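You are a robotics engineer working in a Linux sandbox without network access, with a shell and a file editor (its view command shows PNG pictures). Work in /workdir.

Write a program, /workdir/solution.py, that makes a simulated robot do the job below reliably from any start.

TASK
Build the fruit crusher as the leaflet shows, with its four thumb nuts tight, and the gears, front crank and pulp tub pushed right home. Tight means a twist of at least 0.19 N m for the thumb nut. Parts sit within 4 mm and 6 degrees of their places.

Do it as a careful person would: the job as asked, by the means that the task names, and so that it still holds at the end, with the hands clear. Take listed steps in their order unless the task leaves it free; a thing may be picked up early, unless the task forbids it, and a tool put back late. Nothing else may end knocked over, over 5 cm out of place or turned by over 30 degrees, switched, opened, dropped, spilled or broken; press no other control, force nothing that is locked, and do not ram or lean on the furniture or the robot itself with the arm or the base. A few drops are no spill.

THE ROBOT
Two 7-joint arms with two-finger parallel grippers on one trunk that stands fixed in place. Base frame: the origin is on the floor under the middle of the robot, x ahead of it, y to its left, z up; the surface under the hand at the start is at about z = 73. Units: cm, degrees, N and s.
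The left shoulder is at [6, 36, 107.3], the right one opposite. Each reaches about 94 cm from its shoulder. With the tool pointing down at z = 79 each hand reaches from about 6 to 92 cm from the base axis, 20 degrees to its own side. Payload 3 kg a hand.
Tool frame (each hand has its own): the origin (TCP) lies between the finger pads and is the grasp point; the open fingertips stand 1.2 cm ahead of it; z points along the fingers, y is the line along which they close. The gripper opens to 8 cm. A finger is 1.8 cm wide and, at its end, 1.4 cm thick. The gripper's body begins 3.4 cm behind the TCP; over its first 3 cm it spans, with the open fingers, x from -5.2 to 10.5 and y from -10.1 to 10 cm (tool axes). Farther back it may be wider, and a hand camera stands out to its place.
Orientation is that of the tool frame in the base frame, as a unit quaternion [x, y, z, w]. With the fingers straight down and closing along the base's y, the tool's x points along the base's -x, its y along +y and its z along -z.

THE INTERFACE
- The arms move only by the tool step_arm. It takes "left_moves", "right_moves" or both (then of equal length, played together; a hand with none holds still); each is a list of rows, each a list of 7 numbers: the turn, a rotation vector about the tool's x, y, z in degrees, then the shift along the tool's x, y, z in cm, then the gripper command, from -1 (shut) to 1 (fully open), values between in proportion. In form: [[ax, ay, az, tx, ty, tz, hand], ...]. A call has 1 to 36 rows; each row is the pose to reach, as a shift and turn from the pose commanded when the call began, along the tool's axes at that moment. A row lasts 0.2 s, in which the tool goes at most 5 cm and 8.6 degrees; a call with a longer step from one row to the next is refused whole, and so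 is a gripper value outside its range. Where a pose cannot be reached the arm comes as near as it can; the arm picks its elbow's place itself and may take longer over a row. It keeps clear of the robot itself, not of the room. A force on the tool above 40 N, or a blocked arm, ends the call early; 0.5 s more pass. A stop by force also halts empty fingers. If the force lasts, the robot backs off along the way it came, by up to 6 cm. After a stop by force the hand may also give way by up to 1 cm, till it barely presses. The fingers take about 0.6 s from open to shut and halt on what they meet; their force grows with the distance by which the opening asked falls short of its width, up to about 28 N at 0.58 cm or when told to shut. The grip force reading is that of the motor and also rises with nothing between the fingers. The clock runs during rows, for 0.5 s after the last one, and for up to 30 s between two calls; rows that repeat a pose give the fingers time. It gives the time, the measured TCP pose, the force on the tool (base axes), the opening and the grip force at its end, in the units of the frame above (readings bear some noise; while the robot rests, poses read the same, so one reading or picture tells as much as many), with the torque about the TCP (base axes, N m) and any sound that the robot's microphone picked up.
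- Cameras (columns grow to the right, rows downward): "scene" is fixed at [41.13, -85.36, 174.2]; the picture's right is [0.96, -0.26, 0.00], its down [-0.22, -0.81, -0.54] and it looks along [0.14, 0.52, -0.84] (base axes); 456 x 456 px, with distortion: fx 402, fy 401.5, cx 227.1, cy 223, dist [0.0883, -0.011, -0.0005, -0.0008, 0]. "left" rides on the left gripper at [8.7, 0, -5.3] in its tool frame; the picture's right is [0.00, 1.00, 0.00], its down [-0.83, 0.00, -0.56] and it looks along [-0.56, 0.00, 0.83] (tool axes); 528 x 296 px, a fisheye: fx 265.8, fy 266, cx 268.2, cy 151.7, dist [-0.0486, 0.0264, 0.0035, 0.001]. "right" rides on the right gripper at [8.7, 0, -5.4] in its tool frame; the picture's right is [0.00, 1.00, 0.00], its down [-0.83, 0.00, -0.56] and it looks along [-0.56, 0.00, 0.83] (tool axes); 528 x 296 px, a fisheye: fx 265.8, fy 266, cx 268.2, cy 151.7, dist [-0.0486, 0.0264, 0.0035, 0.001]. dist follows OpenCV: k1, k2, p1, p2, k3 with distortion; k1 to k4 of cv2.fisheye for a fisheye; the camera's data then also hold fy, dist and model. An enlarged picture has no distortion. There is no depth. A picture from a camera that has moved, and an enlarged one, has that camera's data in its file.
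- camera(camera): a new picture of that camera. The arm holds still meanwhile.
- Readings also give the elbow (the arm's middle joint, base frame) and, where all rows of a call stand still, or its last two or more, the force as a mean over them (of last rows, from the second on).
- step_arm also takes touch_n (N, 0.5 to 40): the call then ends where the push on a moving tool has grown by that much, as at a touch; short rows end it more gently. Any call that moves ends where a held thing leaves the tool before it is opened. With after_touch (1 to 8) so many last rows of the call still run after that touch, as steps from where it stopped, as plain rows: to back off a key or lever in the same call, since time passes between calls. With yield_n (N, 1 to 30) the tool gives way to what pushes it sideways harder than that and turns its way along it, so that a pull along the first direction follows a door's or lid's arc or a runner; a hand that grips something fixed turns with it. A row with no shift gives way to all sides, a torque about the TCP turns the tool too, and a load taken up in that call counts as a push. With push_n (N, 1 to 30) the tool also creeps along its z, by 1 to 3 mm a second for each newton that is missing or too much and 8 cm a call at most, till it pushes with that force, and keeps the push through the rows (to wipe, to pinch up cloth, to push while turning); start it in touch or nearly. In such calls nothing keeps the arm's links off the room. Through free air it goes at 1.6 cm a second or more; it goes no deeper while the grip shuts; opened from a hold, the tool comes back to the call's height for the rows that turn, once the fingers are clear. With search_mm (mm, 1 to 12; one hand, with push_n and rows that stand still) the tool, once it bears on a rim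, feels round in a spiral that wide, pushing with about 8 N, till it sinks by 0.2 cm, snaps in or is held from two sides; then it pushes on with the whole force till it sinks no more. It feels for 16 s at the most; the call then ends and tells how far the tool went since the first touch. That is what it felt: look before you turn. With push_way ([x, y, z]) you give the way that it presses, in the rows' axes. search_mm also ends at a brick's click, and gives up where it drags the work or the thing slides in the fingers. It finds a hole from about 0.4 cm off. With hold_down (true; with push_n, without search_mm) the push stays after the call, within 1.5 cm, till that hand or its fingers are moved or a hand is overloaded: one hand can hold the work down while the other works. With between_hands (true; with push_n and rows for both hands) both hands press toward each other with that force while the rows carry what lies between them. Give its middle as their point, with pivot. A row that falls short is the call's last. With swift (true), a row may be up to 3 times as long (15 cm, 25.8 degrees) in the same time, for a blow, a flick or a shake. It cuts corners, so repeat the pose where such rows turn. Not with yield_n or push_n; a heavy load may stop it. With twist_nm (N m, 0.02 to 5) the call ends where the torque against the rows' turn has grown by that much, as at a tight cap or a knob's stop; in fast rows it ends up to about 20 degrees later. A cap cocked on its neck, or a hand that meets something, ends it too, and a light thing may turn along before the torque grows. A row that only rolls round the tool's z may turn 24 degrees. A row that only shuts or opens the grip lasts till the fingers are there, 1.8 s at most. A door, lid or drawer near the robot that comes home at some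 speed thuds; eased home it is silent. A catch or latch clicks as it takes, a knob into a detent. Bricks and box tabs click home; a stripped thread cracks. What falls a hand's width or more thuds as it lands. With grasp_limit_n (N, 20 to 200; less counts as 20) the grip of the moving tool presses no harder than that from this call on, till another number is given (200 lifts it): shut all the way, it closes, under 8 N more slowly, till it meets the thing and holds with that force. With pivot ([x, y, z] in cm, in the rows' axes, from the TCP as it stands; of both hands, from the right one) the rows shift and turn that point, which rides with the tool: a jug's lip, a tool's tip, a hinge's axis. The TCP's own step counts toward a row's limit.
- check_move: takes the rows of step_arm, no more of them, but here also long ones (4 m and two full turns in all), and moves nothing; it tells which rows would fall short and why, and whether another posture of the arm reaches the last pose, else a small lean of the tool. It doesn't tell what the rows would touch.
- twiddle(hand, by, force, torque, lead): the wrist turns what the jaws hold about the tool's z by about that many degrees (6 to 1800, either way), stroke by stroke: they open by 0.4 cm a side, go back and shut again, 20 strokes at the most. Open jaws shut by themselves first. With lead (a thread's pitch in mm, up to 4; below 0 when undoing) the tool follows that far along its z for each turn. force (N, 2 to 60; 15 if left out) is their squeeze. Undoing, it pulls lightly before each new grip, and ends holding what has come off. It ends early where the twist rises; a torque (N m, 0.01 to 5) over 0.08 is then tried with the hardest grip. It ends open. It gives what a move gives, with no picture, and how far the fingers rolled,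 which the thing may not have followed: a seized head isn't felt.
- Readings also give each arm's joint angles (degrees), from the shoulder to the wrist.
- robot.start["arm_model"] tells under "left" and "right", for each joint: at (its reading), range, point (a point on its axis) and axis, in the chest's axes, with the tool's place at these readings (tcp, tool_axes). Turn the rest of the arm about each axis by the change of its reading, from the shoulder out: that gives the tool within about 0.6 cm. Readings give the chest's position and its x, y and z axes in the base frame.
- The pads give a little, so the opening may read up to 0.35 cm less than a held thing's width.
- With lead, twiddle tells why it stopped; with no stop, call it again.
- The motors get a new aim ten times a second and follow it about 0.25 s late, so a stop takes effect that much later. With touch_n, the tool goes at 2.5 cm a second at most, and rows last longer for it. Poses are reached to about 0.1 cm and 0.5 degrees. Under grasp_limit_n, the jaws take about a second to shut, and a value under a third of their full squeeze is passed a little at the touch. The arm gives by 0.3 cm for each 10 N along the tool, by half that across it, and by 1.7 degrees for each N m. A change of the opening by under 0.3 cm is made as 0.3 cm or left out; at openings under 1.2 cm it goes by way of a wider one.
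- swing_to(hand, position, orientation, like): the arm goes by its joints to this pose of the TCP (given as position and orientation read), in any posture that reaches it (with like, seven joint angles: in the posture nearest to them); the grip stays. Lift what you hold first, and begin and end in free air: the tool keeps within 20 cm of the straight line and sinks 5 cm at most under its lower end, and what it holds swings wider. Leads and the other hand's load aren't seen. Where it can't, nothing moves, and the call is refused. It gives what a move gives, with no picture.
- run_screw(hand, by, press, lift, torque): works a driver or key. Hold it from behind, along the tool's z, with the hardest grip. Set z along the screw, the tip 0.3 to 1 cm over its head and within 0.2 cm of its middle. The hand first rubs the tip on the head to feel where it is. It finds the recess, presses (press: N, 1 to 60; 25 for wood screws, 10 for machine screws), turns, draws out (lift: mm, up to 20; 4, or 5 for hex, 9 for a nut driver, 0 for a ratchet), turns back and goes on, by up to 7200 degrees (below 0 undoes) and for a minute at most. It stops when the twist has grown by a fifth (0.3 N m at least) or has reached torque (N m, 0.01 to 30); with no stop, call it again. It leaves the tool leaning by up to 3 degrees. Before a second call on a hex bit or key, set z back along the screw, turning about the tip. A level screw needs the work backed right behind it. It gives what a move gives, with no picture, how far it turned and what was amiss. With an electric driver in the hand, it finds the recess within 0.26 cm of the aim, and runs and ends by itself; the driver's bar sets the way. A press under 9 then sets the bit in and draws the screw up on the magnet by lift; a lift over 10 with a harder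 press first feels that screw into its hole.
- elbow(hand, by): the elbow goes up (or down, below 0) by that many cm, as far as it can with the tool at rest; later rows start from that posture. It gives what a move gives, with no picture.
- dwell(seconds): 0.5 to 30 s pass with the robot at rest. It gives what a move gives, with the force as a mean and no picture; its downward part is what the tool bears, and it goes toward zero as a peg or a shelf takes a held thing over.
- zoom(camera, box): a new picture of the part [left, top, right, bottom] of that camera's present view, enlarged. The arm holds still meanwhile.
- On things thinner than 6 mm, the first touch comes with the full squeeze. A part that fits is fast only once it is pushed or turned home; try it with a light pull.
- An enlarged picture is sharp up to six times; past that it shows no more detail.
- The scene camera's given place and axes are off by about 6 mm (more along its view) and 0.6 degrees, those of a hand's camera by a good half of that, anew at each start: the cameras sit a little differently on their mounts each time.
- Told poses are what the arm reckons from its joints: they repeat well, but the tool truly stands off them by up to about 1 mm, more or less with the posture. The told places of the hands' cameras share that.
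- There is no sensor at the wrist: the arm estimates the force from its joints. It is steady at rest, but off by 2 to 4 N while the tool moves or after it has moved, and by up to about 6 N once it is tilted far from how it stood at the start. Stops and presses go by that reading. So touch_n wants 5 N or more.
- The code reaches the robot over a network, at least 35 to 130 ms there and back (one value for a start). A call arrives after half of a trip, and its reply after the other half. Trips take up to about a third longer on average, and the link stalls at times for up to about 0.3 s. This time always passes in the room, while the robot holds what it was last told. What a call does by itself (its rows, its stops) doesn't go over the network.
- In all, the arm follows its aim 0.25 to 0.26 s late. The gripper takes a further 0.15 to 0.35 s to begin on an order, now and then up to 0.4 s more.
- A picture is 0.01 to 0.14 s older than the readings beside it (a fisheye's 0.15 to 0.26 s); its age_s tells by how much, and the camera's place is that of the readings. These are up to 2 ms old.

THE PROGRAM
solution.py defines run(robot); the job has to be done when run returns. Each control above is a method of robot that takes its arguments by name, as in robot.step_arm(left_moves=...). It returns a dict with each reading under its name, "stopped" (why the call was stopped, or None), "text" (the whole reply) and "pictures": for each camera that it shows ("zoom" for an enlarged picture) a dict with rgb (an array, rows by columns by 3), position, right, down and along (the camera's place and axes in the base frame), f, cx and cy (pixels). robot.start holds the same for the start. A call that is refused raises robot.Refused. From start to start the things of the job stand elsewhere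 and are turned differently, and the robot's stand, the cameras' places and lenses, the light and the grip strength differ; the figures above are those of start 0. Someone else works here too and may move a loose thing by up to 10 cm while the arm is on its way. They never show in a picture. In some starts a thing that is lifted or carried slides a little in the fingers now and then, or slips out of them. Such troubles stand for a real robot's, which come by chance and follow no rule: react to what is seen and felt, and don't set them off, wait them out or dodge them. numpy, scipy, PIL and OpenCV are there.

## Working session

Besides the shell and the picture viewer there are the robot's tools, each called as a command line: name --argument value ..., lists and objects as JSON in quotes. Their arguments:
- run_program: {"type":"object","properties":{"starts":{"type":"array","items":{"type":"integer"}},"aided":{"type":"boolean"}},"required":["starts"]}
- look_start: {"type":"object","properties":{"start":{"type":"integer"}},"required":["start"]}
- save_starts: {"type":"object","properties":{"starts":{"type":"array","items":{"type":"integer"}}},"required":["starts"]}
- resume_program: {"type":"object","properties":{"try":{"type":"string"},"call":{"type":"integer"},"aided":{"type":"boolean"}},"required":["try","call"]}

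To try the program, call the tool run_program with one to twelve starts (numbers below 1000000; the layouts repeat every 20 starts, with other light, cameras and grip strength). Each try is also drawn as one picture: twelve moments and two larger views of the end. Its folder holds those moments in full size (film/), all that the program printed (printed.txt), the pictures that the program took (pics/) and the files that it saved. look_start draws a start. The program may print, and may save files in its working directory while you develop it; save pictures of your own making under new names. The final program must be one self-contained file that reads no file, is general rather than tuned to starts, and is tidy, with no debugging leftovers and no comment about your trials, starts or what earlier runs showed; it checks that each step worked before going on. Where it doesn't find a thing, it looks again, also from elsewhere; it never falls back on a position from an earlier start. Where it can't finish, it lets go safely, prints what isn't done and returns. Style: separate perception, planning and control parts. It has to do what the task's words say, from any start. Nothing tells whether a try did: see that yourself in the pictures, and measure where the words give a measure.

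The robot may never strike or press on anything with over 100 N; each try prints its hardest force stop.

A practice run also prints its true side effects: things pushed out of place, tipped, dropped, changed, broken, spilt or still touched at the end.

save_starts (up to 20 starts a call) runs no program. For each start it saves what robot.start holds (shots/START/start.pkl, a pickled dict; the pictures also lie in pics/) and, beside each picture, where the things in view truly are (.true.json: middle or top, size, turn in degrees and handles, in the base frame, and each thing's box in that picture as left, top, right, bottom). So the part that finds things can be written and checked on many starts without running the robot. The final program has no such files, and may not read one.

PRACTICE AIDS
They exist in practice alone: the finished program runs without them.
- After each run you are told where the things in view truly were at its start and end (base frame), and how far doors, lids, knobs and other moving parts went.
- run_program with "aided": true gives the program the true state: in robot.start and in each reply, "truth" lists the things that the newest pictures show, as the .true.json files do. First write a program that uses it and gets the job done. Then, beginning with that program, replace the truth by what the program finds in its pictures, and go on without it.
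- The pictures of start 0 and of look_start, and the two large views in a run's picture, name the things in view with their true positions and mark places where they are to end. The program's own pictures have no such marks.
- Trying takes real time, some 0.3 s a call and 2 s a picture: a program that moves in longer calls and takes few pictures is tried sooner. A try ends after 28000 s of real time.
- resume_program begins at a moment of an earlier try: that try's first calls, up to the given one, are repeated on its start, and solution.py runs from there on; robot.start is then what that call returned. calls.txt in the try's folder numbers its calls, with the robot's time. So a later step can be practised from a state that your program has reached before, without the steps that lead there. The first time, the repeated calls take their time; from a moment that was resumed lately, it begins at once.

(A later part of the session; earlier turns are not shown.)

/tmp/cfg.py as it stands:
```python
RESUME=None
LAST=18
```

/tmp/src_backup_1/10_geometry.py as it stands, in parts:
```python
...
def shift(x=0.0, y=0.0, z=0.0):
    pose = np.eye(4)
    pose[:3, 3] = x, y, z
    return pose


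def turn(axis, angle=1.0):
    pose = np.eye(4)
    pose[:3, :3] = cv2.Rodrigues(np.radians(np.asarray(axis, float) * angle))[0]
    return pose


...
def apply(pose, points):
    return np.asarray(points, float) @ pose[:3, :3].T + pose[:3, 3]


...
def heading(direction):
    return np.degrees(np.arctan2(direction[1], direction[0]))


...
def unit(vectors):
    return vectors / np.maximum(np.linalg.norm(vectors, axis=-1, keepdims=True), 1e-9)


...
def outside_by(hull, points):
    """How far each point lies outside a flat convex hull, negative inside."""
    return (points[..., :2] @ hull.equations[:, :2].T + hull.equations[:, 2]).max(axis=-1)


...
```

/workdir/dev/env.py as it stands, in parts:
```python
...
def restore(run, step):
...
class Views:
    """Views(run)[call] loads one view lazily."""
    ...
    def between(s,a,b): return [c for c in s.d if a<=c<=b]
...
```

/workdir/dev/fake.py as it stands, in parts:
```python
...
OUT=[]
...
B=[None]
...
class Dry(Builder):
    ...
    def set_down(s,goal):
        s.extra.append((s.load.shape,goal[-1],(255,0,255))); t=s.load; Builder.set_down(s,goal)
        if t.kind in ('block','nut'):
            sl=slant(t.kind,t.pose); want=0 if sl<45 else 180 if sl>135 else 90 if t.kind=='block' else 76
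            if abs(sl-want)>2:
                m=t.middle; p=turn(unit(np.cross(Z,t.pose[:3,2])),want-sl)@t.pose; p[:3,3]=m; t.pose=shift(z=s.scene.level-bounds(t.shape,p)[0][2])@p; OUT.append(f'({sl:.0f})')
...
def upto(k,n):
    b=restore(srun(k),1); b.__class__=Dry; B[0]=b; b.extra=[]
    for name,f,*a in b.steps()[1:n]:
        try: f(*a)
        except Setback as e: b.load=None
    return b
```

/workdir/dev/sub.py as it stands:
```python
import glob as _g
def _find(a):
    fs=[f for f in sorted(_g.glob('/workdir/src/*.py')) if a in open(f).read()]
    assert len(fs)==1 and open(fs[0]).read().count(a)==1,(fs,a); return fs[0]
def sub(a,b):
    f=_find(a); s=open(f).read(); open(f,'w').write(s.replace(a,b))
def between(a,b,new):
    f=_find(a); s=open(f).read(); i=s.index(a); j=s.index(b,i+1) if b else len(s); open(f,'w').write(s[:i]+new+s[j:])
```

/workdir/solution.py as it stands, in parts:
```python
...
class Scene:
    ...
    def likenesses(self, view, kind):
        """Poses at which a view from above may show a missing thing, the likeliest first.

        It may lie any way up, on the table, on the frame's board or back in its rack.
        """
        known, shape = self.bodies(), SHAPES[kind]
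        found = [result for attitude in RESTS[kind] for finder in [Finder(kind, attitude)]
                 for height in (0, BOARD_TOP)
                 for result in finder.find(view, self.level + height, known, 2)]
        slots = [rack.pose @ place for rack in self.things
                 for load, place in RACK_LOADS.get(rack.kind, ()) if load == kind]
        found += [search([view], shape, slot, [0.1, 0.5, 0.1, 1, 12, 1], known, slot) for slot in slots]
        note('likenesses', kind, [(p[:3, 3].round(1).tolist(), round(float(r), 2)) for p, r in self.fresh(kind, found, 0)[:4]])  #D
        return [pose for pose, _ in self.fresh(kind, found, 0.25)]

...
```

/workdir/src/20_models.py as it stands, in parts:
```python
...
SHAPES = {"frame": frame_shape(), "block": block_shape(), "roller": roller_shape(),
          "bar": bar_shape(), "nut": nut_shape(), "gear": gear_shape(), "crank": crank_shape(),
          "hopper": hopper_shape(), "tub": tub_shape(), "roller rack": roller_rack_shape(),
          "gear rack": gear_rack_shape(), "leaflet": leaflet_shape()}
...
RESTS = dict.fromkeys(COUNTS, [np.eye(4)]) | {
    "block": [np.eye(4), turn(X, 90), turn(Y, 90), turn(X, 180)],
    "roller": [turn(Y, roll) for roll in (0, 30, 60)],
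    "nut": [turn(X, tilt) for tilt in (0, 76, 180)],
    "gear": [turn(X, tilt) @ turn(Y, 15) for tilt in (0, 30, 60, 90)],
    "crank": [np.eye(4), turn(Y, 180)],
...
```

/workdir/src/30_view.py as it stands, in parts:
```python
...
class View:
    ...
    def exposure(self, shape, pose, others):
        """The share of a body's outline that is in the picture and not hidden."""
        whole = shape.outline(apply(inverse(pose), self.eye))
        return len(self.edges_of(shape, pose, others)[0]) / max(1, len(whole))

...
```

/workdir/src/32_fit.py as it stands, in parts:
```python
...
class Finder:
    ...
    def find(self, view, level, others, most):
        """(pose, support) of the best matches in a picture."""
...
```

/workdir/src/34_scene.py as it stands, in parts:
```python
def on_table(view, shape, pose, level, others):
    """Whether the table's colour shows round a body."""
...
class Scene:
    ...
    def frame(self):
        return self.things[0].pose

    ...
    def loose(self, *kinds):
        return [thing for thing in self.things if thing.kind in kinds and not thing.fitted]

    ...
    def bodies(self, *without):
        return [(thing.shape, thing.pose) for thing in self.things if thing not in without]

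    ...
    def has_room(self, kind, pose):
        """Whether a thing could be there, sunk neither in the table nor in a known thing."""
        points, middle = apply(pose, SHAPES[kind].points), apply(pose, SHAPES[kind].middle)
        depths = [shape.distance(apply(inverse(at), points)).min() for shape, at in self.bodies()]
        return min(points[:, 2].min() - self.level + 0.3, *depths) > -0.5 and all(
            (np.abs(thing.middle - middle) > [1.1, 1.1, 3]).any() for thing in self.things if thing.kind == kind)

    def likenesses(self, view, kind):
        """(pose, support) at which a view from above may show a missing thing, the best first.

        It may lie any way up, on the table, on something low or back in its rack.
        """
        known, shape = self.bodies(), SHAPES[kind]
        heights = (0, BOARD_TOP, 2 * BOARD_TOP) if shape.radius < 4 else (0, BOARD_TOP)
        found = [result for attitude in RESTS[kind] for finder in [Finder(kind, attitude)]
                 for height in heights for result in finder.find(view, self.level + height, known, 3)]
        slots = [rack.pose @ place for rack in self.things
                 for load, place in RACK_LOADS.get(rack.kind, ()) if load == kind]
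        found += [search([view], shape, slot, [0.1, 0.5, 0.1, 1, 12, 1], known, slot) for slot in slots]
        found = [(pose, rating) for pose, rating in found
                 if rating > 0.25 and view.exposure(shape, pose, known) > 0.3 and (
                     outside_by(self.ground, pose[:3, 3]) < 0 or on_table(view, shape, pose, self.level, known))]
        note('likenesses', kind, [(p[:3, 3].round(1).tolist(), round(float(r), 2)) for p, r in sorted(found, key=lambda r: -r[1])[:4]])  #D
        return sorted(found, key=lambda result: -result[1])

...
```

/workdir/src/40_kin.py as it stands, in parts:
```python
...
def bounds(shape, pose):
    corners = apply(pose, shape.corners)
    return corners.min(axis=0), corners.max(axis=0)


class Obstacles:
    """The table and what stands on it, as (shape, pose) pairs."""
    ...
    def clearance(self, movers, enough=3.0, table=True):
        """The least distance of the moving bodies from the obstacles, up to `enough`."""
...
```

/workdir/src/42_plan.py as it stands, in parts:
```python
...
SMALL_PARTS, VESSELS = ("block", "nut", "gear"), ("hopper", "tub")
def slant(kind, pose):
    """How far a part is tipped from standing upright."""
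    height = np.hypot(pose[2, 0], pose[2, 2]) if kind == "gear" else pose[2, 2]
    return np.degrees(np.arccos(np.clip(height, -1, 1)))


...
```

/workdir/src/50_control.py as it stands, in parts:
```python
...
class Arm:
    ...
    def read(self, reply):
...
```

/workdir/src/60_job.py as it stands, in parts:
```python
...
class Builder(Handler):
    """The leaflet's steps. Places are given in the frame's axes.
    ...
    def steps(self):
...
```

```bash
cd /workdir && python3 - <<'E'
exec(open('dev/sub.py').read())
sub('''        found = [(pose, rating) for pose, rating in found if rating > 0.25 and (
            outside_by(self.ground, pose[:3, 3]) < 0 or on_table(view, shape, pose, self.level, known))]
''','''        found = [(pose, rating) for pose, rating in found
                 if rating > 0.25 and view.exposure(shape, pose, known) > 0.3 and (
                     outside_by(self.ground, pose[:3, 3]) < 0 or on_table(view, shape, pose, self.level, known))]
''')
sub('''finder.find(view, self.level + height, known, 2)]''','''finder.find(view, self.level + height, known, 3)]''')
E
cat > /tmp/t2.py <<'E'
exec(open('/workdir/dev/env.py').read())
def note(*a):
    if a[0]=='make out': print('   ',str(a)[:260])
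run,step,kind='046_start242',18,'tub'
V=Views(run); b=restore(run,step); b.scene.things.remove(b.scene.loose(kind)[0]); ims=[]
for c in V.between(995,1100):
    v=V[c]
    if v.focal<480:
        R=[(p,r) for p,r in b.scene.likenesses(v,kind) if b.scene.has_room(kind,p)]
        print(c,[(apply(p,SHAPES[kind].middle).round(0).tolist(),round(float(r),2),p[2,:3].round(0).tolist()) for p,r in R[:3]])
E
cat > dev/t_vessel.py <<'E'
__name__='x'
exec(open('/workdir/dev/fake.py').read())
seed=int(sys.argv[1]); rng=np.random.default_rng(seed)
def settle(s,goal):
    t=s.load; Builder.set_down(s,goal)
    if t.kind in VESSELS+('gear',):
        R=RESTS[t.kind]+[r@turn(Z,180) for r in RESTS[t.kind]]*(t.kind=='hopper')
        if t.kind=='gear': R=[turn(Y,a) for a in range(15,360,30)] if slant('gear',t.pose)<12 else [turn(X,90),turn(X,-90)]
        r=max(R,key=lambda r:r[2,:3]@t.pose[2,:3]); up=t.pose[:3,:3]@r[2,:3]; a=np.degrees(np.arccos(min(1,up[2])))
        m=t.middle; p=turn(unit(np.cross(up,Z)),a)@t.pose; p=shift(*m-apply(p,t.shape.middle))@p
        t.pose=shift(z=s.scene.level-bounds(t.shape,p)[0][2])@p; OUT.append(f'({a:.0f}>{slant(t.kind,t.pose):.0f})')
for k in rng.choice(20,int(sys.argv[2]),replace=False):
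  for n,kind in ((17,'hopper'),(18,'tub')):
    b=upto(k,n); b.set_down=lambda g,b=b:settle(b,g)
    for ai,att in list(enumerate(RESTS[kind]))[1:]:
        B[0]=b; b.extra=[]
        saved=[(t,t.pose,t.fitted) for t in b.scene.things]; sa=[(a,a.tool,a.joints) for a in (b.left,b.right)]; arm=b.arm
        t=b.scene.loose(kind)[0]; ob=Obstacles(b.scene.level,b.scene.bodies(t))
        while True:
            p=b.scene.frame@shift(rng.uniform(-14,20),rng.uniform(15,45))@turn(Z,rng.uniform(0,360))@shift(z=-bounds(t.shape,att)[0][2])@att
            if ob.clearance([(t.shape,p)],1,False)>0.1: break
        t.pose=p; OUT.clear(); name,f,*a=b.steps()[n]; t0=time.time()
        try: f(*a)
        except Setback as e:
            OUT.append(f'FAIL({e})'); b.load=None; pickle.dump((k,n,kind,t.pose),open(f'/tmp/case_{seed}_{k}_{kind}{ai}.pkl','wb'))
        print(k,kind,ai,p[:2,3].round(0),f'opens {heading(p[:3,2]):.0f}',f'{time.time()-t0:.0f}s',','.join(OUT),flush=True)
        for t,p,fi in saved: t.pose,t.fitted=p,fi
        for a,tl,j in sa: a.tool,a.joints=tl,j
        b.arm=arm
E
(python3 /tmp/t2.py > /tmp/h0.txt 2>&1; timeout 400 python3 dev/t_vessel.py 2 3 > /tmp/h2.txt 2>&1 &) & timeout 500 python3 dev/t_vessel.py 1 4 > /tmp/h1.txt 2>&1; cat /tmp/h0.txt /tmp/h1.txt /tmp/h2.txt
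```

```text
998 [([36.0, -10.0, 83.0], 0.48, [-1.0, -0.0, -0.0]), ([36.0, -10.0, 83.0], 0.41, [-1.0, -0.0, 0.0])]
1012 [([36.0, -10.0, 83.0], 0.44, [-1.0, -0.0, -0.0]), ([36.0, -11.0, 83.0], 0.44, [-1.0, 0.0, -0.0])]
1015 [([38.0, 20.0, 75.0], 0.41, [-0.0, -0.0, -1.0]), ([37.0, -7.0, 83.0], 0.4, [-1.0, -0.0, 0.0]), ([37.0, -10.0, 83.0], 0.37, [-1.0, -0.0, -0.0])]
1018 [([36.0, 25.0, 75.0], 0.87, [0.0, -0.0, -1.0]), ([35.0, 24.0, 77.0], 0.54, [0.0, -0.0, -1.0]), ([35.0, 25.0, 77.0], 0.53, [0.0, -0.0, -1.0])]
1039 [([36.0, 25.0, 75.0], 0.91, [-0.0, -0.0, -1.0]), ([35.0, 24.0, 77.0], 0.73, [-0.0, -0.0, -1.0]), ([37.0, 22.0, 75.0], 0.48, [0.0, -0.0, 1.0])]
1051 [([36.0, 25.0, 75.0], 0.89, [0.0, -0.0, -1.0]), ([36.0, 24.0, 77.0], 0.77, [0.0, -0.0, -1.0]), ([37.0, 21.0, 77.0], 0.47, [0.0, -0.0, 1.0])]
1054 [([36.0, 25.0, 75.0], 0.87, [-0.0, -0.0, -1.0]), ([35.0, 24.0, 77.0], 0.68, [-0.0, -0.0, -1.0]), ([36.0, 25.0, 75.0], 0.47, [0.0, 0.0, 1.0])]
1066 [([36.0, 25.0, 75.0], 0.93, [-0.0, -0.0, -1.0]), ([36.0, 25.0, 75.0], 0.93, [0.0, -0.0, -1.0]), ([36.0, 24.0, 77.0], 0.6, [-0.0, -0.0, -1.0])]
1069 [([36.0, 25.0, 75.0], 0.86, [0.0, -0.0, -1.0]), ([36.0, 25.0, 77.0], 0.58, [-0.0, -0.0, -1.0]), ([35.0, 26.0, 76.0], 0.53, [0.0, -0.0, -1.0])]
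1072 [([51.0, -3.0, 79.0], 0.47, [0.0, -1.0, 0.0]), ([54.0, -3.0, 79.0], 0.47, [0.0, 1.0, -0.0]), ([48.0, -0.0, 79.0], 0.41, [0.0, 1.0, 0.0])]
1085 [([35.0, 25.0, 76.0], 0.96, [-0.0, 0.0, -1.0]), ([38.0, 22.0, 77.0], 0.7, [0.0, -0.0, -1.0]), ([39.0, 28.0, 79.0], 0.56, [-0.0, 1.0, -0.0])]
1088 [([35.0, 25.0, 75.0], 0.9, [0.0, 0.0, -1.0]), ([36.0, 25.0, 77.0], 0.57, [0.0, 0.0, -1.0]), ([37.0, 26.0, 79.0], 0.45, [0.0, 1.0, -0.0])]
1091 [([36.0, 25.0, 76.0], 0.76, [-0.0, -0.0, -1.0]), ([35.0, 24.0, 77.0], 0.56, [-0.0, -0.0, -1.0]), ([38.0, 0.0, 83.0], 0.41, [-1.0, 0.0, 0.0])]
1094 [([37.0, 22.0, 75.0], 0.67, [0.0, 0.0, -1.0]), ([38.0, 21.0, 75.0], 0.44, [-0.0, 0.0, -1.0]), ([36.0, 20.0, 75.0], 0.37, [-0.0, -0.0, -1.0])]
1100 [([36.0, -13.0, 83.0], 0.36, [-1.0, -0.0, 0.0]), ([36.0, -10.0, 83.0], 0.35, [-1.0, 0.0, -0.0]), ([43.0, -23.0, 83.0], 0.3, [-1.0, 0.0, 0.0])]
14 hopper 1 [67. 21.] opens 29 1s L5.3~,(2>0),L-3.3
14 hopper 2 [45. 17.] opens 73 1s L5.4~,(2>0),R-0.7
14 hopper 3 [57. 34.] opens -40 2s R6.0~,(12>78),L5.0~,(2>0),R-3.5
14 tub 1 [66. 21.] opens 10 1s FAIL(no tub can be brought to its place)
14 tub 2 [46. 34.] opens -49 2s L7.0~,(0>90),L5.1~,(0>0),R-2.3,sL1.4
14 tub 3 [45. 24.] opens 10 1s L6.2~,(0>0),L-0.9,sL1.4
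14 tub 4 [62. 33.] opens 14 1s L5.2~,(0>0),L-1.7,sL1.4
9 hopper 1 [63. 36.] opens 123 1s L5.1~,(2>0),L-2.9
9 hopper 2 [50. 35.] opens -177 1s R5.0~,(2>0),R-3.0
9 hopper 3 [59. 33.] opens -57 3s L5.5~,(12>78),R5.4~,(2>0),R-2.0
9 tub 1 [69. 30.] opens -166 1s FAIL(no tub can be brought to its place)
9 tub 2 [47. 34.] opens -51 2s R6.9~,(0>90),R6.7~,(0>0),L-1.6,sL1.4
9 tub 3 [44. 36.] opens 40 1s L6.2~,(0>0),L-1.2,sL1.4
9 tub 4 [71. 24.] opens 99 1s L5.2~,(0>0),L-1.8,sL1.4
19 hopper 1 [51. 10.] opens 169 1s R5.2~,(2>0),R-0.6
19 hopper 2 [79. -1.] opens 77 1s L5.1~,(2>0),R-0.7
19 hopper 3 [73. 14.] opens 88 2s L5.1~,(12>78),L4.8~,(2>0),R-0.7
19 tub 1 [56.  4.] opens -128 1s FAIL(no tub can be brought to its place)
19 tub 2 [65.  8.] opens 88 3s L6.8~,(0>90),R6.0~,(0>0),L0.9,sL0.6
19 tub 3 [74. 18.] opens 28 1s FAIL(no tub can be brought to its place)
19 tub 4 [81. 10.] opens 88 1s L5.2~,(0>0),R-0.9,sL0.6
8 hopper 1 [43. 35.] opens -31 1s L4.8~,(2>0),L-3.5
8 hopper 2 [50. 23.] opens 38 1s L5.4~,(2>0),L-3.3
8 hopper 3 [63. 34.] opens -57 3s L5.0~,(12>78),L5.8~,(2>0),R-3.4
8 tub 1 [59. 16.] opens -91 1s FAIL(no tub can be brought to its place)
8 tub 2 [49. 18.] opens -53 3s R7.8~,(0>90),R5.6~,(0>0),L-2.1,sL1.4
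8 tub 3 [50. 33.] opens -19 1s L6.1~,(0>0),L0.6,sL1.4
8 tub 4 [45. 21.] opens 151 5s L5.3~,(14>0),R-2.7,sL1.4
4 hopper 1 [49. 18.] opens 172 1s R4.8~,(2>0),R-1.2
4 hopper 2 [52.  1.] opens 99 1s R4.9~,(2>0),R-1.4
4 hopper 3 [61. 20.] opens 69 3s L6.1~,(12>78),L4.9~,(2>0),L-2.3
4 tub 1 [67. 29.] opens 156 1s FAIL(no tub can be brought to its place)
4 tub 2 [59.  6.] opens 67 4s FAIL(no tub can be brought to its place)
4 tub 3 [63. 27.] opens 9 1s FAIL(no tub can be brought to its place)
4 tub 4 [57. 28.] opens 170 1s R5.9~,(0>0),L-1.7,[det 5 0],sL1.3
2 hopper 1 [38. 32.] opens 155 6s FAIL(no hopper can be brought to its place)
2 hopper 2 [60. 24.] opens 146 1s L5.3~,(2>0),R-3.3
2 hopper 3 [46. 32.] opens 8 2s L5.0~,(12>78),L5.3~,(2>0),R-3.2
2 tub 1 [59. 20.] opens 159 1s R6.5~,(0>0),L-2.1,[unreach 3/21],sL1.4
2 tub 2 [42. 21.] opens 1 7s L6.5~,(7>90),R5.7~,(7>0),L-1.3,[det 5 0],sL1.4
2 tub 3 [46. 32.] opens 31 5s L6.2~,(0>0),L1.7~,(0>0),L-1.4,sL1.4
2 tub 4 [44. 34.] opens -147 2s R5.2~,(0>0),L-1.6,[det 5 0],sL1.4
```

```bash
cd /workdir && ls && ls src dev && wc -l src/*.py && cat dev/build.sh dev/mk.sh dev/dry.sh
```

```text
__pycache__
dev
pics
runs
shots
solution.py
src
start0
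view
dev:
build.sh
cL.npy
cR.npy
dry.sh
env.py
fake.py
hooks.py
lg.sh
m_frame.py
m_leaf.py
m_parts.py
m_roller.py
meas.py
mk.sh
mont.py
slips.py
sub.py
t_cal.py
t_cases.py
t_fallen.py
t_fallen2.py
t_fr.py
t_mem.py
t_pads.py
t_stock.py
t_vessel.py
tile.py
tr.py
x_cal.py
x_rol.py
x_run.py
x_stress.py
x_survey.py
xlib.py

src:
10_geometry.py
20_models.py
30_view.py
32_fit.py
34_scene.py
40_kin.py
42_plan.py
50_control.py
55_handle.py
60_job.py
   192 src/10_geometry.py
   198 src/20_models.py
   164 src/30_view.py
   237 src/32_fit.py
   156 src/34_scene.py
   203 src/40_kin.py
   488 src/42_plan.py
   145 src/50_control.py
   398 src/55_handle.py
   326 src/60_job.py
  2507 total
#!/bin/bash
# build.sh final            -> tidy solution.py
# build.sh [extra files]    -> dev build with hooks
cd /workdir
if [ "$1" = final ]; then cat src/*.py | grep -v '#D$' > solution.py
else cat src/*.py dev/hooks.py "$@" > solution.py; fi
python3 -m py_compile solution.py && wc -l solution.py
#!/bin/bash
# mk.sh LAST [run step]  -> dev build, optionally resuming at a step of a run
cd /workdir
if [ -n "$2" ]; then f=$(ls runs/$2*/state_$(printf %02d $3)_*.pkl | tail -1); echo "RESUME='$(base64 -w0 $f)'" > /tmp/cfg.py; echo $f; else echo "RESUME=None" > /tmp/cfg.py; fi
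echo "LAST=$1" >> /tmp/cfg.py
dev/build.sh /tmp/cfg.py dev/x_run.py $EXTRA
#!/bin/bash
# dry.sh : dry run of all 20 layouts, flags only
cd /workdir
(python3 dev/fake.py 0 1 2 3 4 5 6 7 8 9 > /tmp/d1.txt 2>&1 & python3 dev/fake.py 10 11 12 13 14 15 16 17 18 19 > /tmp/d2.txt 2>&1; wait); cat /tmp/d1.txt /tmp/d2.txt | python3 -c "
import sys,re
for l in sys.stdin:
    w=re.split(r' (?=[a-z]{3}:)',l.strip()); print(w[0],*[x for x in w[1:] if '[' in x or 'FAIL' in x],end=' | ')"
```

```bash
cd /workdir && cp -r src /tmp/src_bak7 && time dev/dry.sh 2>&1 | tail -60
```

```text
0 22s | 1 13s | 2 32s | 3 20s | 4 22s | 5 25s | 6 22s | 7 29s dow:[hit -0.1@0/8] | 8 15s | 9 22s | 10 37s | 11 31s | 12 28s gea:R4.3~,[unreach 1/11],[jump j3 67],[unreach 3/7],[jump j3 68],[unreach 1/18],R2.2,sR1.3 dow:[hit -0.1@0/8] | 13 18s bar:R10.0,[jump j5 77],[jump j5 65] | 14 28s | 15 27s bar:R0.7>,R4.4~,[unreach 4/15],[jump j5 82],[jump j5 68],R-0.9 | 16 20s | 17 29s | 18 31s bar:L0.9>,sL0.9,L5.9,[det 5 0] tub:L1.9,[det 0 7],sL1.6 | 19 14s | 
real	4m24.221s
user	7m45.681s
sys	0m0.328s
```

```bash
cd /workdir && cat src/10_geometry.py src/20_models.py
```

```text
"""Builds the fruit crusher of the leaflet with a two-armed robot.

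The file has six parts: geometry, the kit's models, perception, planning, control and the job.
Lengths are in cm, angles in degrees and forces in N. A pose is a 4 x 4 matrix.
"""
import collections
import functools
import itertools

import cv2
import numpy as np
from scipy.spatial import ConvexHull
from scipy.spatial.transform import Rotation

# ======================================================================================
# Geometry
# ======================================================================================

X, Y, Z = np.eye(3)


def shift(x=0.0, y=0.0, z=0.0):
    pose = np.eye(4)
    pose[:3, 3] = x, y, z
    return pose


def turn(axis, angle=1.0):
    pose = np.eye(4)
    pose[:3, :3] = cv2.Rodrigues(np.radians(np.asarray(axis, float) * angle))[0]
    return pose


def inverse(pose):
    out = np.eye(4)
    out[:3, :3] = pose[:3, :3].T
    out[:3, 3] = -pose[:3, :3].T @ pose[:3, 3]
    return out


def apply(pose, points):
    return np.asarray(points, float) @ pose[:3, :3].T + pose[:3, 3]


def from_axes(origin, axes):
    pose = shift(*origin)
    pose[:3, :3] = Rotation.from_matrix(np.transpose(axes)).as_matrix()
    return pose


def nudged(pose, twist):
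    """The pose after a twist (a shift and a rotation vector) in base axes at its own origin."""
    out = turn(twist[3:]) @ pose
    out[:3, 3] = pose[:3, 3] + twist[:3]
    return out


def from_twist(twist):
    return shift(*twist[:3]) @ turn(twist[3:])


def to_twist(pose):
    return np.r_[pose[:3, 3], Rotation.from_matrix(pose[:3, :3]).as_rotvec(degrees=True)]


def twist_between(start, goal):
    spin = Rotation.from_matrix(goal[:3, :3] @ start[:3, :3].T)
    return np.r_[goal[:3, 3] - start[:3, 3], spin.as_rotvec(degrees=True)]


def blend(start, goal, fraction):
    return nudged(start, fraction * twist_between(start, goal))


def gap(first, second):
    """The distance and the angle between two poses."""
    twist = twist_between(first, second)
    return np.linalg.norm(twist[:3]), np.linalg.norm(twist[3:])


def heading(direction):
    return np.degrees(np.arctan2(direction[1], direction[0]))


def wrap(angle, period=360.0):
    return (angle + period / 2) % period - period / 2


def unit(vectors):
    return vectors / np.maximum(np.linalg.norm(vectors, axis=-1, keepdims=True), 1e-9)


def box(xs, ys, zs):
    """The corners of a box; each side is a pair of limits or a half width."""
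    spans = [(-s, s) if np.isscalar(s) else s for s in (xs, ys, zs)]
    return np.array(list(itertools.product(*spans)), float)


def ring(radius, z, sides=32, phase=0.0):
    angles = np.radians(phase) + np.arange(sides) * 2 * np.pi / sides
    return np.c_[radius * np.cos(angles), radius * np.sin(angles), np.full(sides, float(z))]


def lathe(*profile, sides=32):
    """The corners of a convex body of revolution about z, from (radius, z) pairs."""
    return np.vstack([ring(radius, z, sides) for radius, z in profile])


def square(half, z):
    return ring(half * np.sqrt(2), z, 4, 45)


def outside_by(hull, points):
    """How far each point lies outside a flat convex hull, negative inside."""
    return (points[..., :2] @ hull.equations[:, :2].T + hull.equations[:, 2]).max(axis=-1)


class Shape:
    """A rigid thing made of convex solids.

    `marks` are closed loops on its faces, such as the rims of holes, each with its face's normal.
    """

    def __init__(self, solids, marks=(), step=0.25):
        self.solids = [np.asarray(solid, float) for solid in solids]
        self.corners = np.vstack(self.solids)
        self.middle = (self.corners.min(axis=0) + self.corners.max(axis=0)) / 2
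        self.radius = np.linalg.norm(self.corners - self.middle, axis=1).max()
        hulls = [ConvexHull(solid) for solid in self.solids]
        faces = [np.unique(hull.equations.round(6) + 0.0, axis=0) for hull in hulls]
        self.planes = np.vstack(faces)
        self.first_plane = np.cumsum([0] + [len(f) for f in faces[:-1]])
        edges = [edge for hull in hulls for edge in self._hull_edges(hull)]
        self.lines = np.array([edge[:2] for edge in edges])
        samples = self._sample(edges, step)
        samples = samples[self._on_crease(samples)]
        loops = [(a, b, normal, normal) for loop, normal in marks
                 for a, b in zip(loop, np.roll(loop, -1, axis=0))]
        sharp = np.einsum("ij,ij->i", samples[:, 2], samples[:, 3]) < 0.92
        if loops:
            samples = np.vstack([samples, self._sample(loops, step)])
        self.sharp = np.r_[sharp, np.ones(len(samples) - len(sharp), bool)]
        self.points, self.tangents = samples[:, 0], samples[:, 1]
        self.normals = samples[:, 2:]

    @staticmethod
    def _hull_edges(hull):
        for face, neighbours in enumerate(hull.neighbors):
            for corner, other in enumerate(neighbours):
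                normals = hull.equations[[face, other], :3]
                if other > face and normals[0] @ normals[1] < 0.9999:
                    yield (*hull.points[np.delete(hull.simplices[face], corner)], *normals)

    @staticmethod
    def _sample(edges, step):
        """Rows of (point, tangent as long as the piece of edge it stands for, two normals)."""
        rows = []
        for start, end, first, second in edges:
            count = max(1, int(round(np.linalg.norm(end - start) / step)))
            piece = (end - start) / count
            rows += [(start + piece * (k + 0.5), piece, first, second) for k in range(count)]
        return np.array(rows)

    def _on_crease(self, samples):
        """False for edges that lie buried, or flush with a neighbouring solid."""
        points, first, second = samples[:, 0], samples[:, 2], samples[:, 3]
        across, out = unit(first - second) * 0.02, unit(first + second) * 0.02
        filled = sum((self.distance(points + d) < 0).astype(int) for d in (across, -across, out))
        return filled % 2 == 0

    def distance(self, points):
        """A lower bound of each point's distance from the shape, negative inside."""
        heights = points @ self.planes[:, :3].T + self.planes[:, 3]
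        return np.maximum.reduceat(heights, self.first_plane, axis=1).min(axis=1)

    def hides(self, eye, points, swell=-0.01):
        """Whether the shape, grown by `swell`, stands between the eye and each point."""
        if not len(points):
            return np.zeros(0, bool)
        heights = points @ self.planes[:, :3].T + self.planes[:, 3] - swell
        rates = (eye - points) @ self.planes[:, :3].T
        rates[np.abs(rates) < 1e-9] = 1e-9
        crossing = -heights / rates
        enter = np.maximum.reduceat(np.where(rates < 0, crossing, 0), self.first_plane, axis=1)
        leave = np.minimum.reduceat(np.where(rates > 0, crossing, 1), self.first_plane, axis=1)
        return (np.maximum(enter, 0) < np.minimum(leave, 1)).any(axis=1)

    def outline(self, eye):
        """The indices of the edge samples that show from the eye."""
        facing = np.einsum("ijk,ik->ij", self.normals, eye - self.points) > 0
        shown = np.flatnonzero((self.sharp & facing.any(axis=1)) | (facing[:, 0] != facing[:, 1]))
        return shown[~self.hides(eye, self.points[shown])]


# ======================================================================================
# The kit and the hand
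# ======================================================================================
# The frame's own axes: x from its open front to its back, y to the left, z up from the table.
# Shafts lie along y, with their square ends toward -y.

SIGNS = (1, -1)
TABLE_Z = 73.0
ALONG_Y = turn(X, -90)
BOARD_TOP, NOTCH_FLOOR, WALL_TOP, SEAT_TOP, STUD_TOP, RIM_TOP = 1.6, 9.9, 12.5, 14.5, 14.9, 15.2
WALL_Y, SHAFT_X, SHAFT_Z, STUD_X = 5.6, 2.6, 11.55, 8.5
BODY_Y, SHOULDER_Y, SHAFT_END_Y = 4.25, -7.0, -10.4


def chamfered(xs, ys, zs, cut):
    """A box with its top edges cut off."""
    corners = box(xs, ys, (zs[0], zs[1] - cut))
    low, high = corners.min(axis=0) + cut, corners.max(axis=0) - cut
    return np.vstack([corners, box((low[0], high[0]), (low[1], high[1]), zs[1:])])


def frame_shape():
    solids = [box(10.98, 9.96, (0, BOARD_TOP)), box((6.65, 7.45), 4.7, (BOARD_TOP, 2.87))]
    for side in SIGNS:
        wall = (side * 4.7, side * 6.5)
        solids.append(box(9.8, wall, (BOARD_TOP, NOTCH_FLOOR)))
        solids += [chamfered(span, wall, (NOTCH_FLOOR, WALL_TOP), 0.15)
                   for span in ((-9.8, -3.9), 1.3, (3.9, 9.8))]
        solids.append(box((side * 5.5, side * 6.7), 4.6, (7.55, SEAT_TOP)))
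        solids.append(chamfered((side * 6.25, side * 6.7), 4.6, (SEAT_TOP, RIM_TOP), 0.1))
        for end in SIGNS:
            solids.append(chamfered((end * 5.5, end * 6.25), (side * 4.3, side * 4.6),
                                    (SEAT_TOP, RIM_TOP), 0.1))
            solids.append(lathe((0.385, WALL_TOP), (0.385, STUD_TOP - 0.09), (0.295, STUD_TOP),
                                sides=16) + [end * STUD_X, side * WALL_Y, 0])
    return Shape(solids)


def block_shape():
    solids = [box(0.7, 0.95, (0, 1.0))]
    for side in SIGNS:
        solids.append(np.vstack([box((side * 0.7, side * 1.25), 1.25, (0, 2.4)),
                                 box((side * 0.9, side * 1.25), 1.25, (2.6,))]))
        solids += [box((side * 1.25, side * 1.65), (end * 0.951, end * 1.25), (0, 2.6))
                   for end in SIGNS]
    return Shape([solid - [0, 0, 1.3] for solid in solids], step=0.12)


def roller_shape():
    wave = ((2.478, 0.03), (2.465, 0.086), (2.436, 0.149), (2.36, 0.248), (2.07, 0.53))
    ridge = np.vstack([box((x,), half, BODY_Y) for x, half in wave])
    solids = [lathe((2.18, -BODY_Y), (2.18, BODY_Y), sides=36)]
    solids += [apply(turn(Z, 30 * k), ridge) for k in range(12)]
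    return Shape([apply(ALONG_Y, solid) for solid in solids] + shaft_solids(7.0), step=0.25)


def shaft_solids(far_end):
    end = np.vstack([square(0.455, SHOULDER_Y), square(0.455, SHAFT_END_Y + 0.12),
                     square(0.335, SHAFT_END_Y)])
    return [apply(ALONG_Y, lathe((0.65, SHOULDER_Y), (0.65, far_end), sides=24)), apply(ALONG_Y, end)]


def bar_shape():
    holes = [(ring(0.5, face * 0.49, 20) + [end * STUD_X, 0, 0], face * Z)
             for end in SIGNS for face in SIGNS]
    return Shape([box(9.7, 0.84, 0.49)], holes, step=0.2)


def nut_shape():
    return Shape([lathe((0.785, -1.6), (0.785, 0.2)), lathe((1.32, 0.2), (1.32, 1.6))],
                 [(ring(0.45, face * 1.6, 20), face * Z) for face in SIGNS], step=0.15)


def gear_shape():
    tooth = np.vstack([box((1.97, 2.52), 0.285, 0.55), box((2.95,), 0.115, 0.55),
                       box((1.97, 2.95), 0.02, 0.695)])
    solids = [lathe((2.07, -0.695), (2.07, 0.695), sides=36)]
    solids += [apply(turn(Z, 30 * k), tooth) for k in range(12)]
    return Shape([apply(ALONG_Y, solid) for solid in solids], step=0.17)


def bore_shape():
    """The two mouths of a gear's square hole."""
    mouths = [(apply(ALONG_Y, square(0.595, face * 0.695)), face * Y) for face in SIGNS]
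    return Shape([box(0.03, 0.03, 0.03)], mouths, step=0.06)


def crank_shape():
    """The origin is the socket's mouth; the arm lies along x."""
    handle = lathe((0.79, -2.9), (1.07, -3.38), (1.07, -7.42), (0.79, -7.9), sides=24)
    return Shape([apply(ALONG_Y, lathe((1.095, -2.9), (1.095, 0))),
                  box((0, 7.78), (-2.9, -2.35), 0.65), apply(ALONG_Y, handle) + [7, 0, 0]],
                 [(apply(ALONG_Y, square(0.595, 0)), Y)], step=0.15)


def hopper_shape():
    levels = [(6.15, 4.2, 0), (6.15, 4.2, 1.2), (7.5, 7, 6.2), (7.5, 7, 7.8)]
    solids = []
    for tier, side in itertools.product(zip(levels, levels[1:]), SIGNS):
        solids.append(np.vstack([box((side * (x - 0.3), side * x), y, (z,)) for x, y, z in tier]))
        solids.append(np.vstack([box(x - 0.3, (side * (y - 0.3), side * y), (z,))
                                 for x, y, z in tier]))
    return Shape(solids)


def tub_shape():
    solids = [box(6.4, 4.3, (0, 0.3)), box((-10, -6.4), 1.2, (2.75, 4.4))]
    for side in SIGNS:
        solids += [box(6.4, (side * 4, side * 4.3), (0.3, 5)),
                   box((side * 6.1, side * 6.4), 4, (0.3, 5))]
    return Shape(solids)


def roller_rack_shape():
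    solids = [box(7.38, 7.4, (0, 0.78))]
    for side in SIGNS:
        rail = (side * 4.92, side * 6.12)
        solids.append(box(6.9, rail, (0.78, 3)))
        solids += [box(span, rail, (3, 3.95)) for span in ((-6.9, -4.95), 3.48, (4.95, 6.9))]
    return Shape(solids, step=0.4)


def gear_rack_shape():
    solids = [box(3.95, 4.92, (0, 1.18))]
    for middle, side in itertools.product((2.7, -2.7), SIGNS):
        solids += [box(3.18, (middle + side * 0.86, middle + side * 1.22), (1.18, 2.6)),
                   box((side * 2.83, side * 3.18), (middle - 0.86, middle + 0.86), (1.18, 2.6))]
    return Shape(solids, step=0.3)


def leaflet_shape():
    """The origin is the middle of the lower edge; the marks are the frames round the drawings."""
    slope = turn(Y, -60.6)
    panels = [(0.85, 27.3, 20.2, -20.2), (9.75, 18.6, 20.2, -20.2), (9.75, 27.3, 0, -10.1),
              (0.85, 27.3, 20.2, 10.1)]
    marks = [(apply(slope, box(panel[:2], panel[2:], (0,))[[0, 1, 3, 2]]), slope[:3, 2])
             for panel in panels]
    return Shape([np.vstack([box((15.7,), 21.1, (0,)), apply(slope, box((0, 30.5), 21.1, (0,)))])],
                 marks, step=0.8)


def pad_shape():
    """The black pad of the finger on the tool's +y side."""
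    depth = (0.005, 0.95)
    return Shape([np.vstack([box(0.878, depth, (-0.53, 0.98)), box(0.75, depth, (1.08,)),
                             box(0.51, depth, (1.21,))])], step=0.08)


def finger_shape():
    """The finger on the tool's +y side, with its pad's face at y = 0."""
    return Shape([np.vstack([box(0.88, (0, 1.5), (-0.6, 0.9)), box(0.58, (0, 1.5), (1.2,))]),
                  np.vstack([box(0.9, (0.75, 1.7), (-0.6,)), box(1.05, (1.8, 2.65), (-2.2,))]),
                  box(1.05, (1.1, 2.65), (-3.4, -2.2))], step=0.3)


def palm_shape():
    front = [box(x, y, (-3.4,)) for x, y in ((1.7, 10.1), (2.1, 5))]
    back = [box(x, y, (-8, -10.3)) for x, y in ((1.6, 10.45), (2.3, 8.8), (3.2, 4))]
    return Shape([np.vstack(front + back)], step=0.8)


def wrist_shape():
    """The wrist, and the camera and plug that stand out from it, in the tool's frame."""
    return Shape([box((6.9, 10.8), 1.5, (-4.6, -8.7)), box((3, 8), 1, (-7, -11)),
                  box((-5.2, -2.5), 2.2, (-4.1, -8.4)), box(4, 8.8, (-11.5, -15)),
                  lathe((4.2, -10.3), (4.8, -11.3), (5.5, -19), (5.5, -29), sides=12)], step=0.8)


SHAPES = {"frame": frame_shape(), "block": block_shape(), "roller": roller_shape(),
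          "bar": bar_shape(), "nut": nut_shape(), "gear": gear_shape(), "crank": crank_shape(),
          "hopper": hopper_shape(), "tub": tub_shape(), "roller rack": roller_rack_shape(),
          "gear rack": gear_rack_shape(), "leaflet": leaflet_shape()}
SHAFT, BORE, PAD = Shape(shaft_solids(-BODY_Y), step=0.07), bore_shape(), pad_shape()
FINGER, PALM, WRIST = finger_shape(), palm_shape(), wrist_shape()
RACK_LOADS = {
    "roller rack": [("roller", shift(side * 4.22, 0, 3.65) @ turn(Y, side * 7.5))
                    for side in SIGNS],
    "gear rack": [("gear", shift(0, side * 2.7, 4.07) @ turn(Y, -15)) for side in SIGNS]}
COUNTS = {"leaflet": 1, "roller rack": 1, "gear rack": 1, "hopper": 1, "tub": 1, "bar": 2,
          "crank": 1, "block": 4, "nut": 4, "roller": 2, "gear": 2}
# The attitudes in which a thing may come to lie after a fall.
RESTS = dict.fromkeys(COUNTS, [np.eye(4)]) | {
    "block": [np.eye(4), turn(X, 90), turn(Y, 90), turn(X, 180)],
    "roller": [turn(Y, roll) for roll in (0, 30, 60)],
    "nut": [turn(X, tilt) for tilt in (0, 76, 180)],
    "gear": [turn(X, tilt) @ turn(Y, 15) for tilt in (0, 30, 60, 90)],
    "crank": [np.eye(4), turn(Y, 180)],
    "hopper": [np.eye(4), turn(X, 65.7), turn(Y, 77.7), turn(X, 180)],
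    "tub": [turn(X, tilt) for tilt in (0, 90, 180, 270)] + [turn(Y, 90)]}
POINTING_DOWN = turn(Y, 180)


def hand_bodies(tool, opening):
    """The hand as (shape, pose) pairs."""
    return [(FINGER, tool @ shift(y=opening / 2)),
            (FINGER, tool @ turn(Z, 180) @ shift(y=opening / 2)), (PALM, tool), (WRIST, tool)]
```

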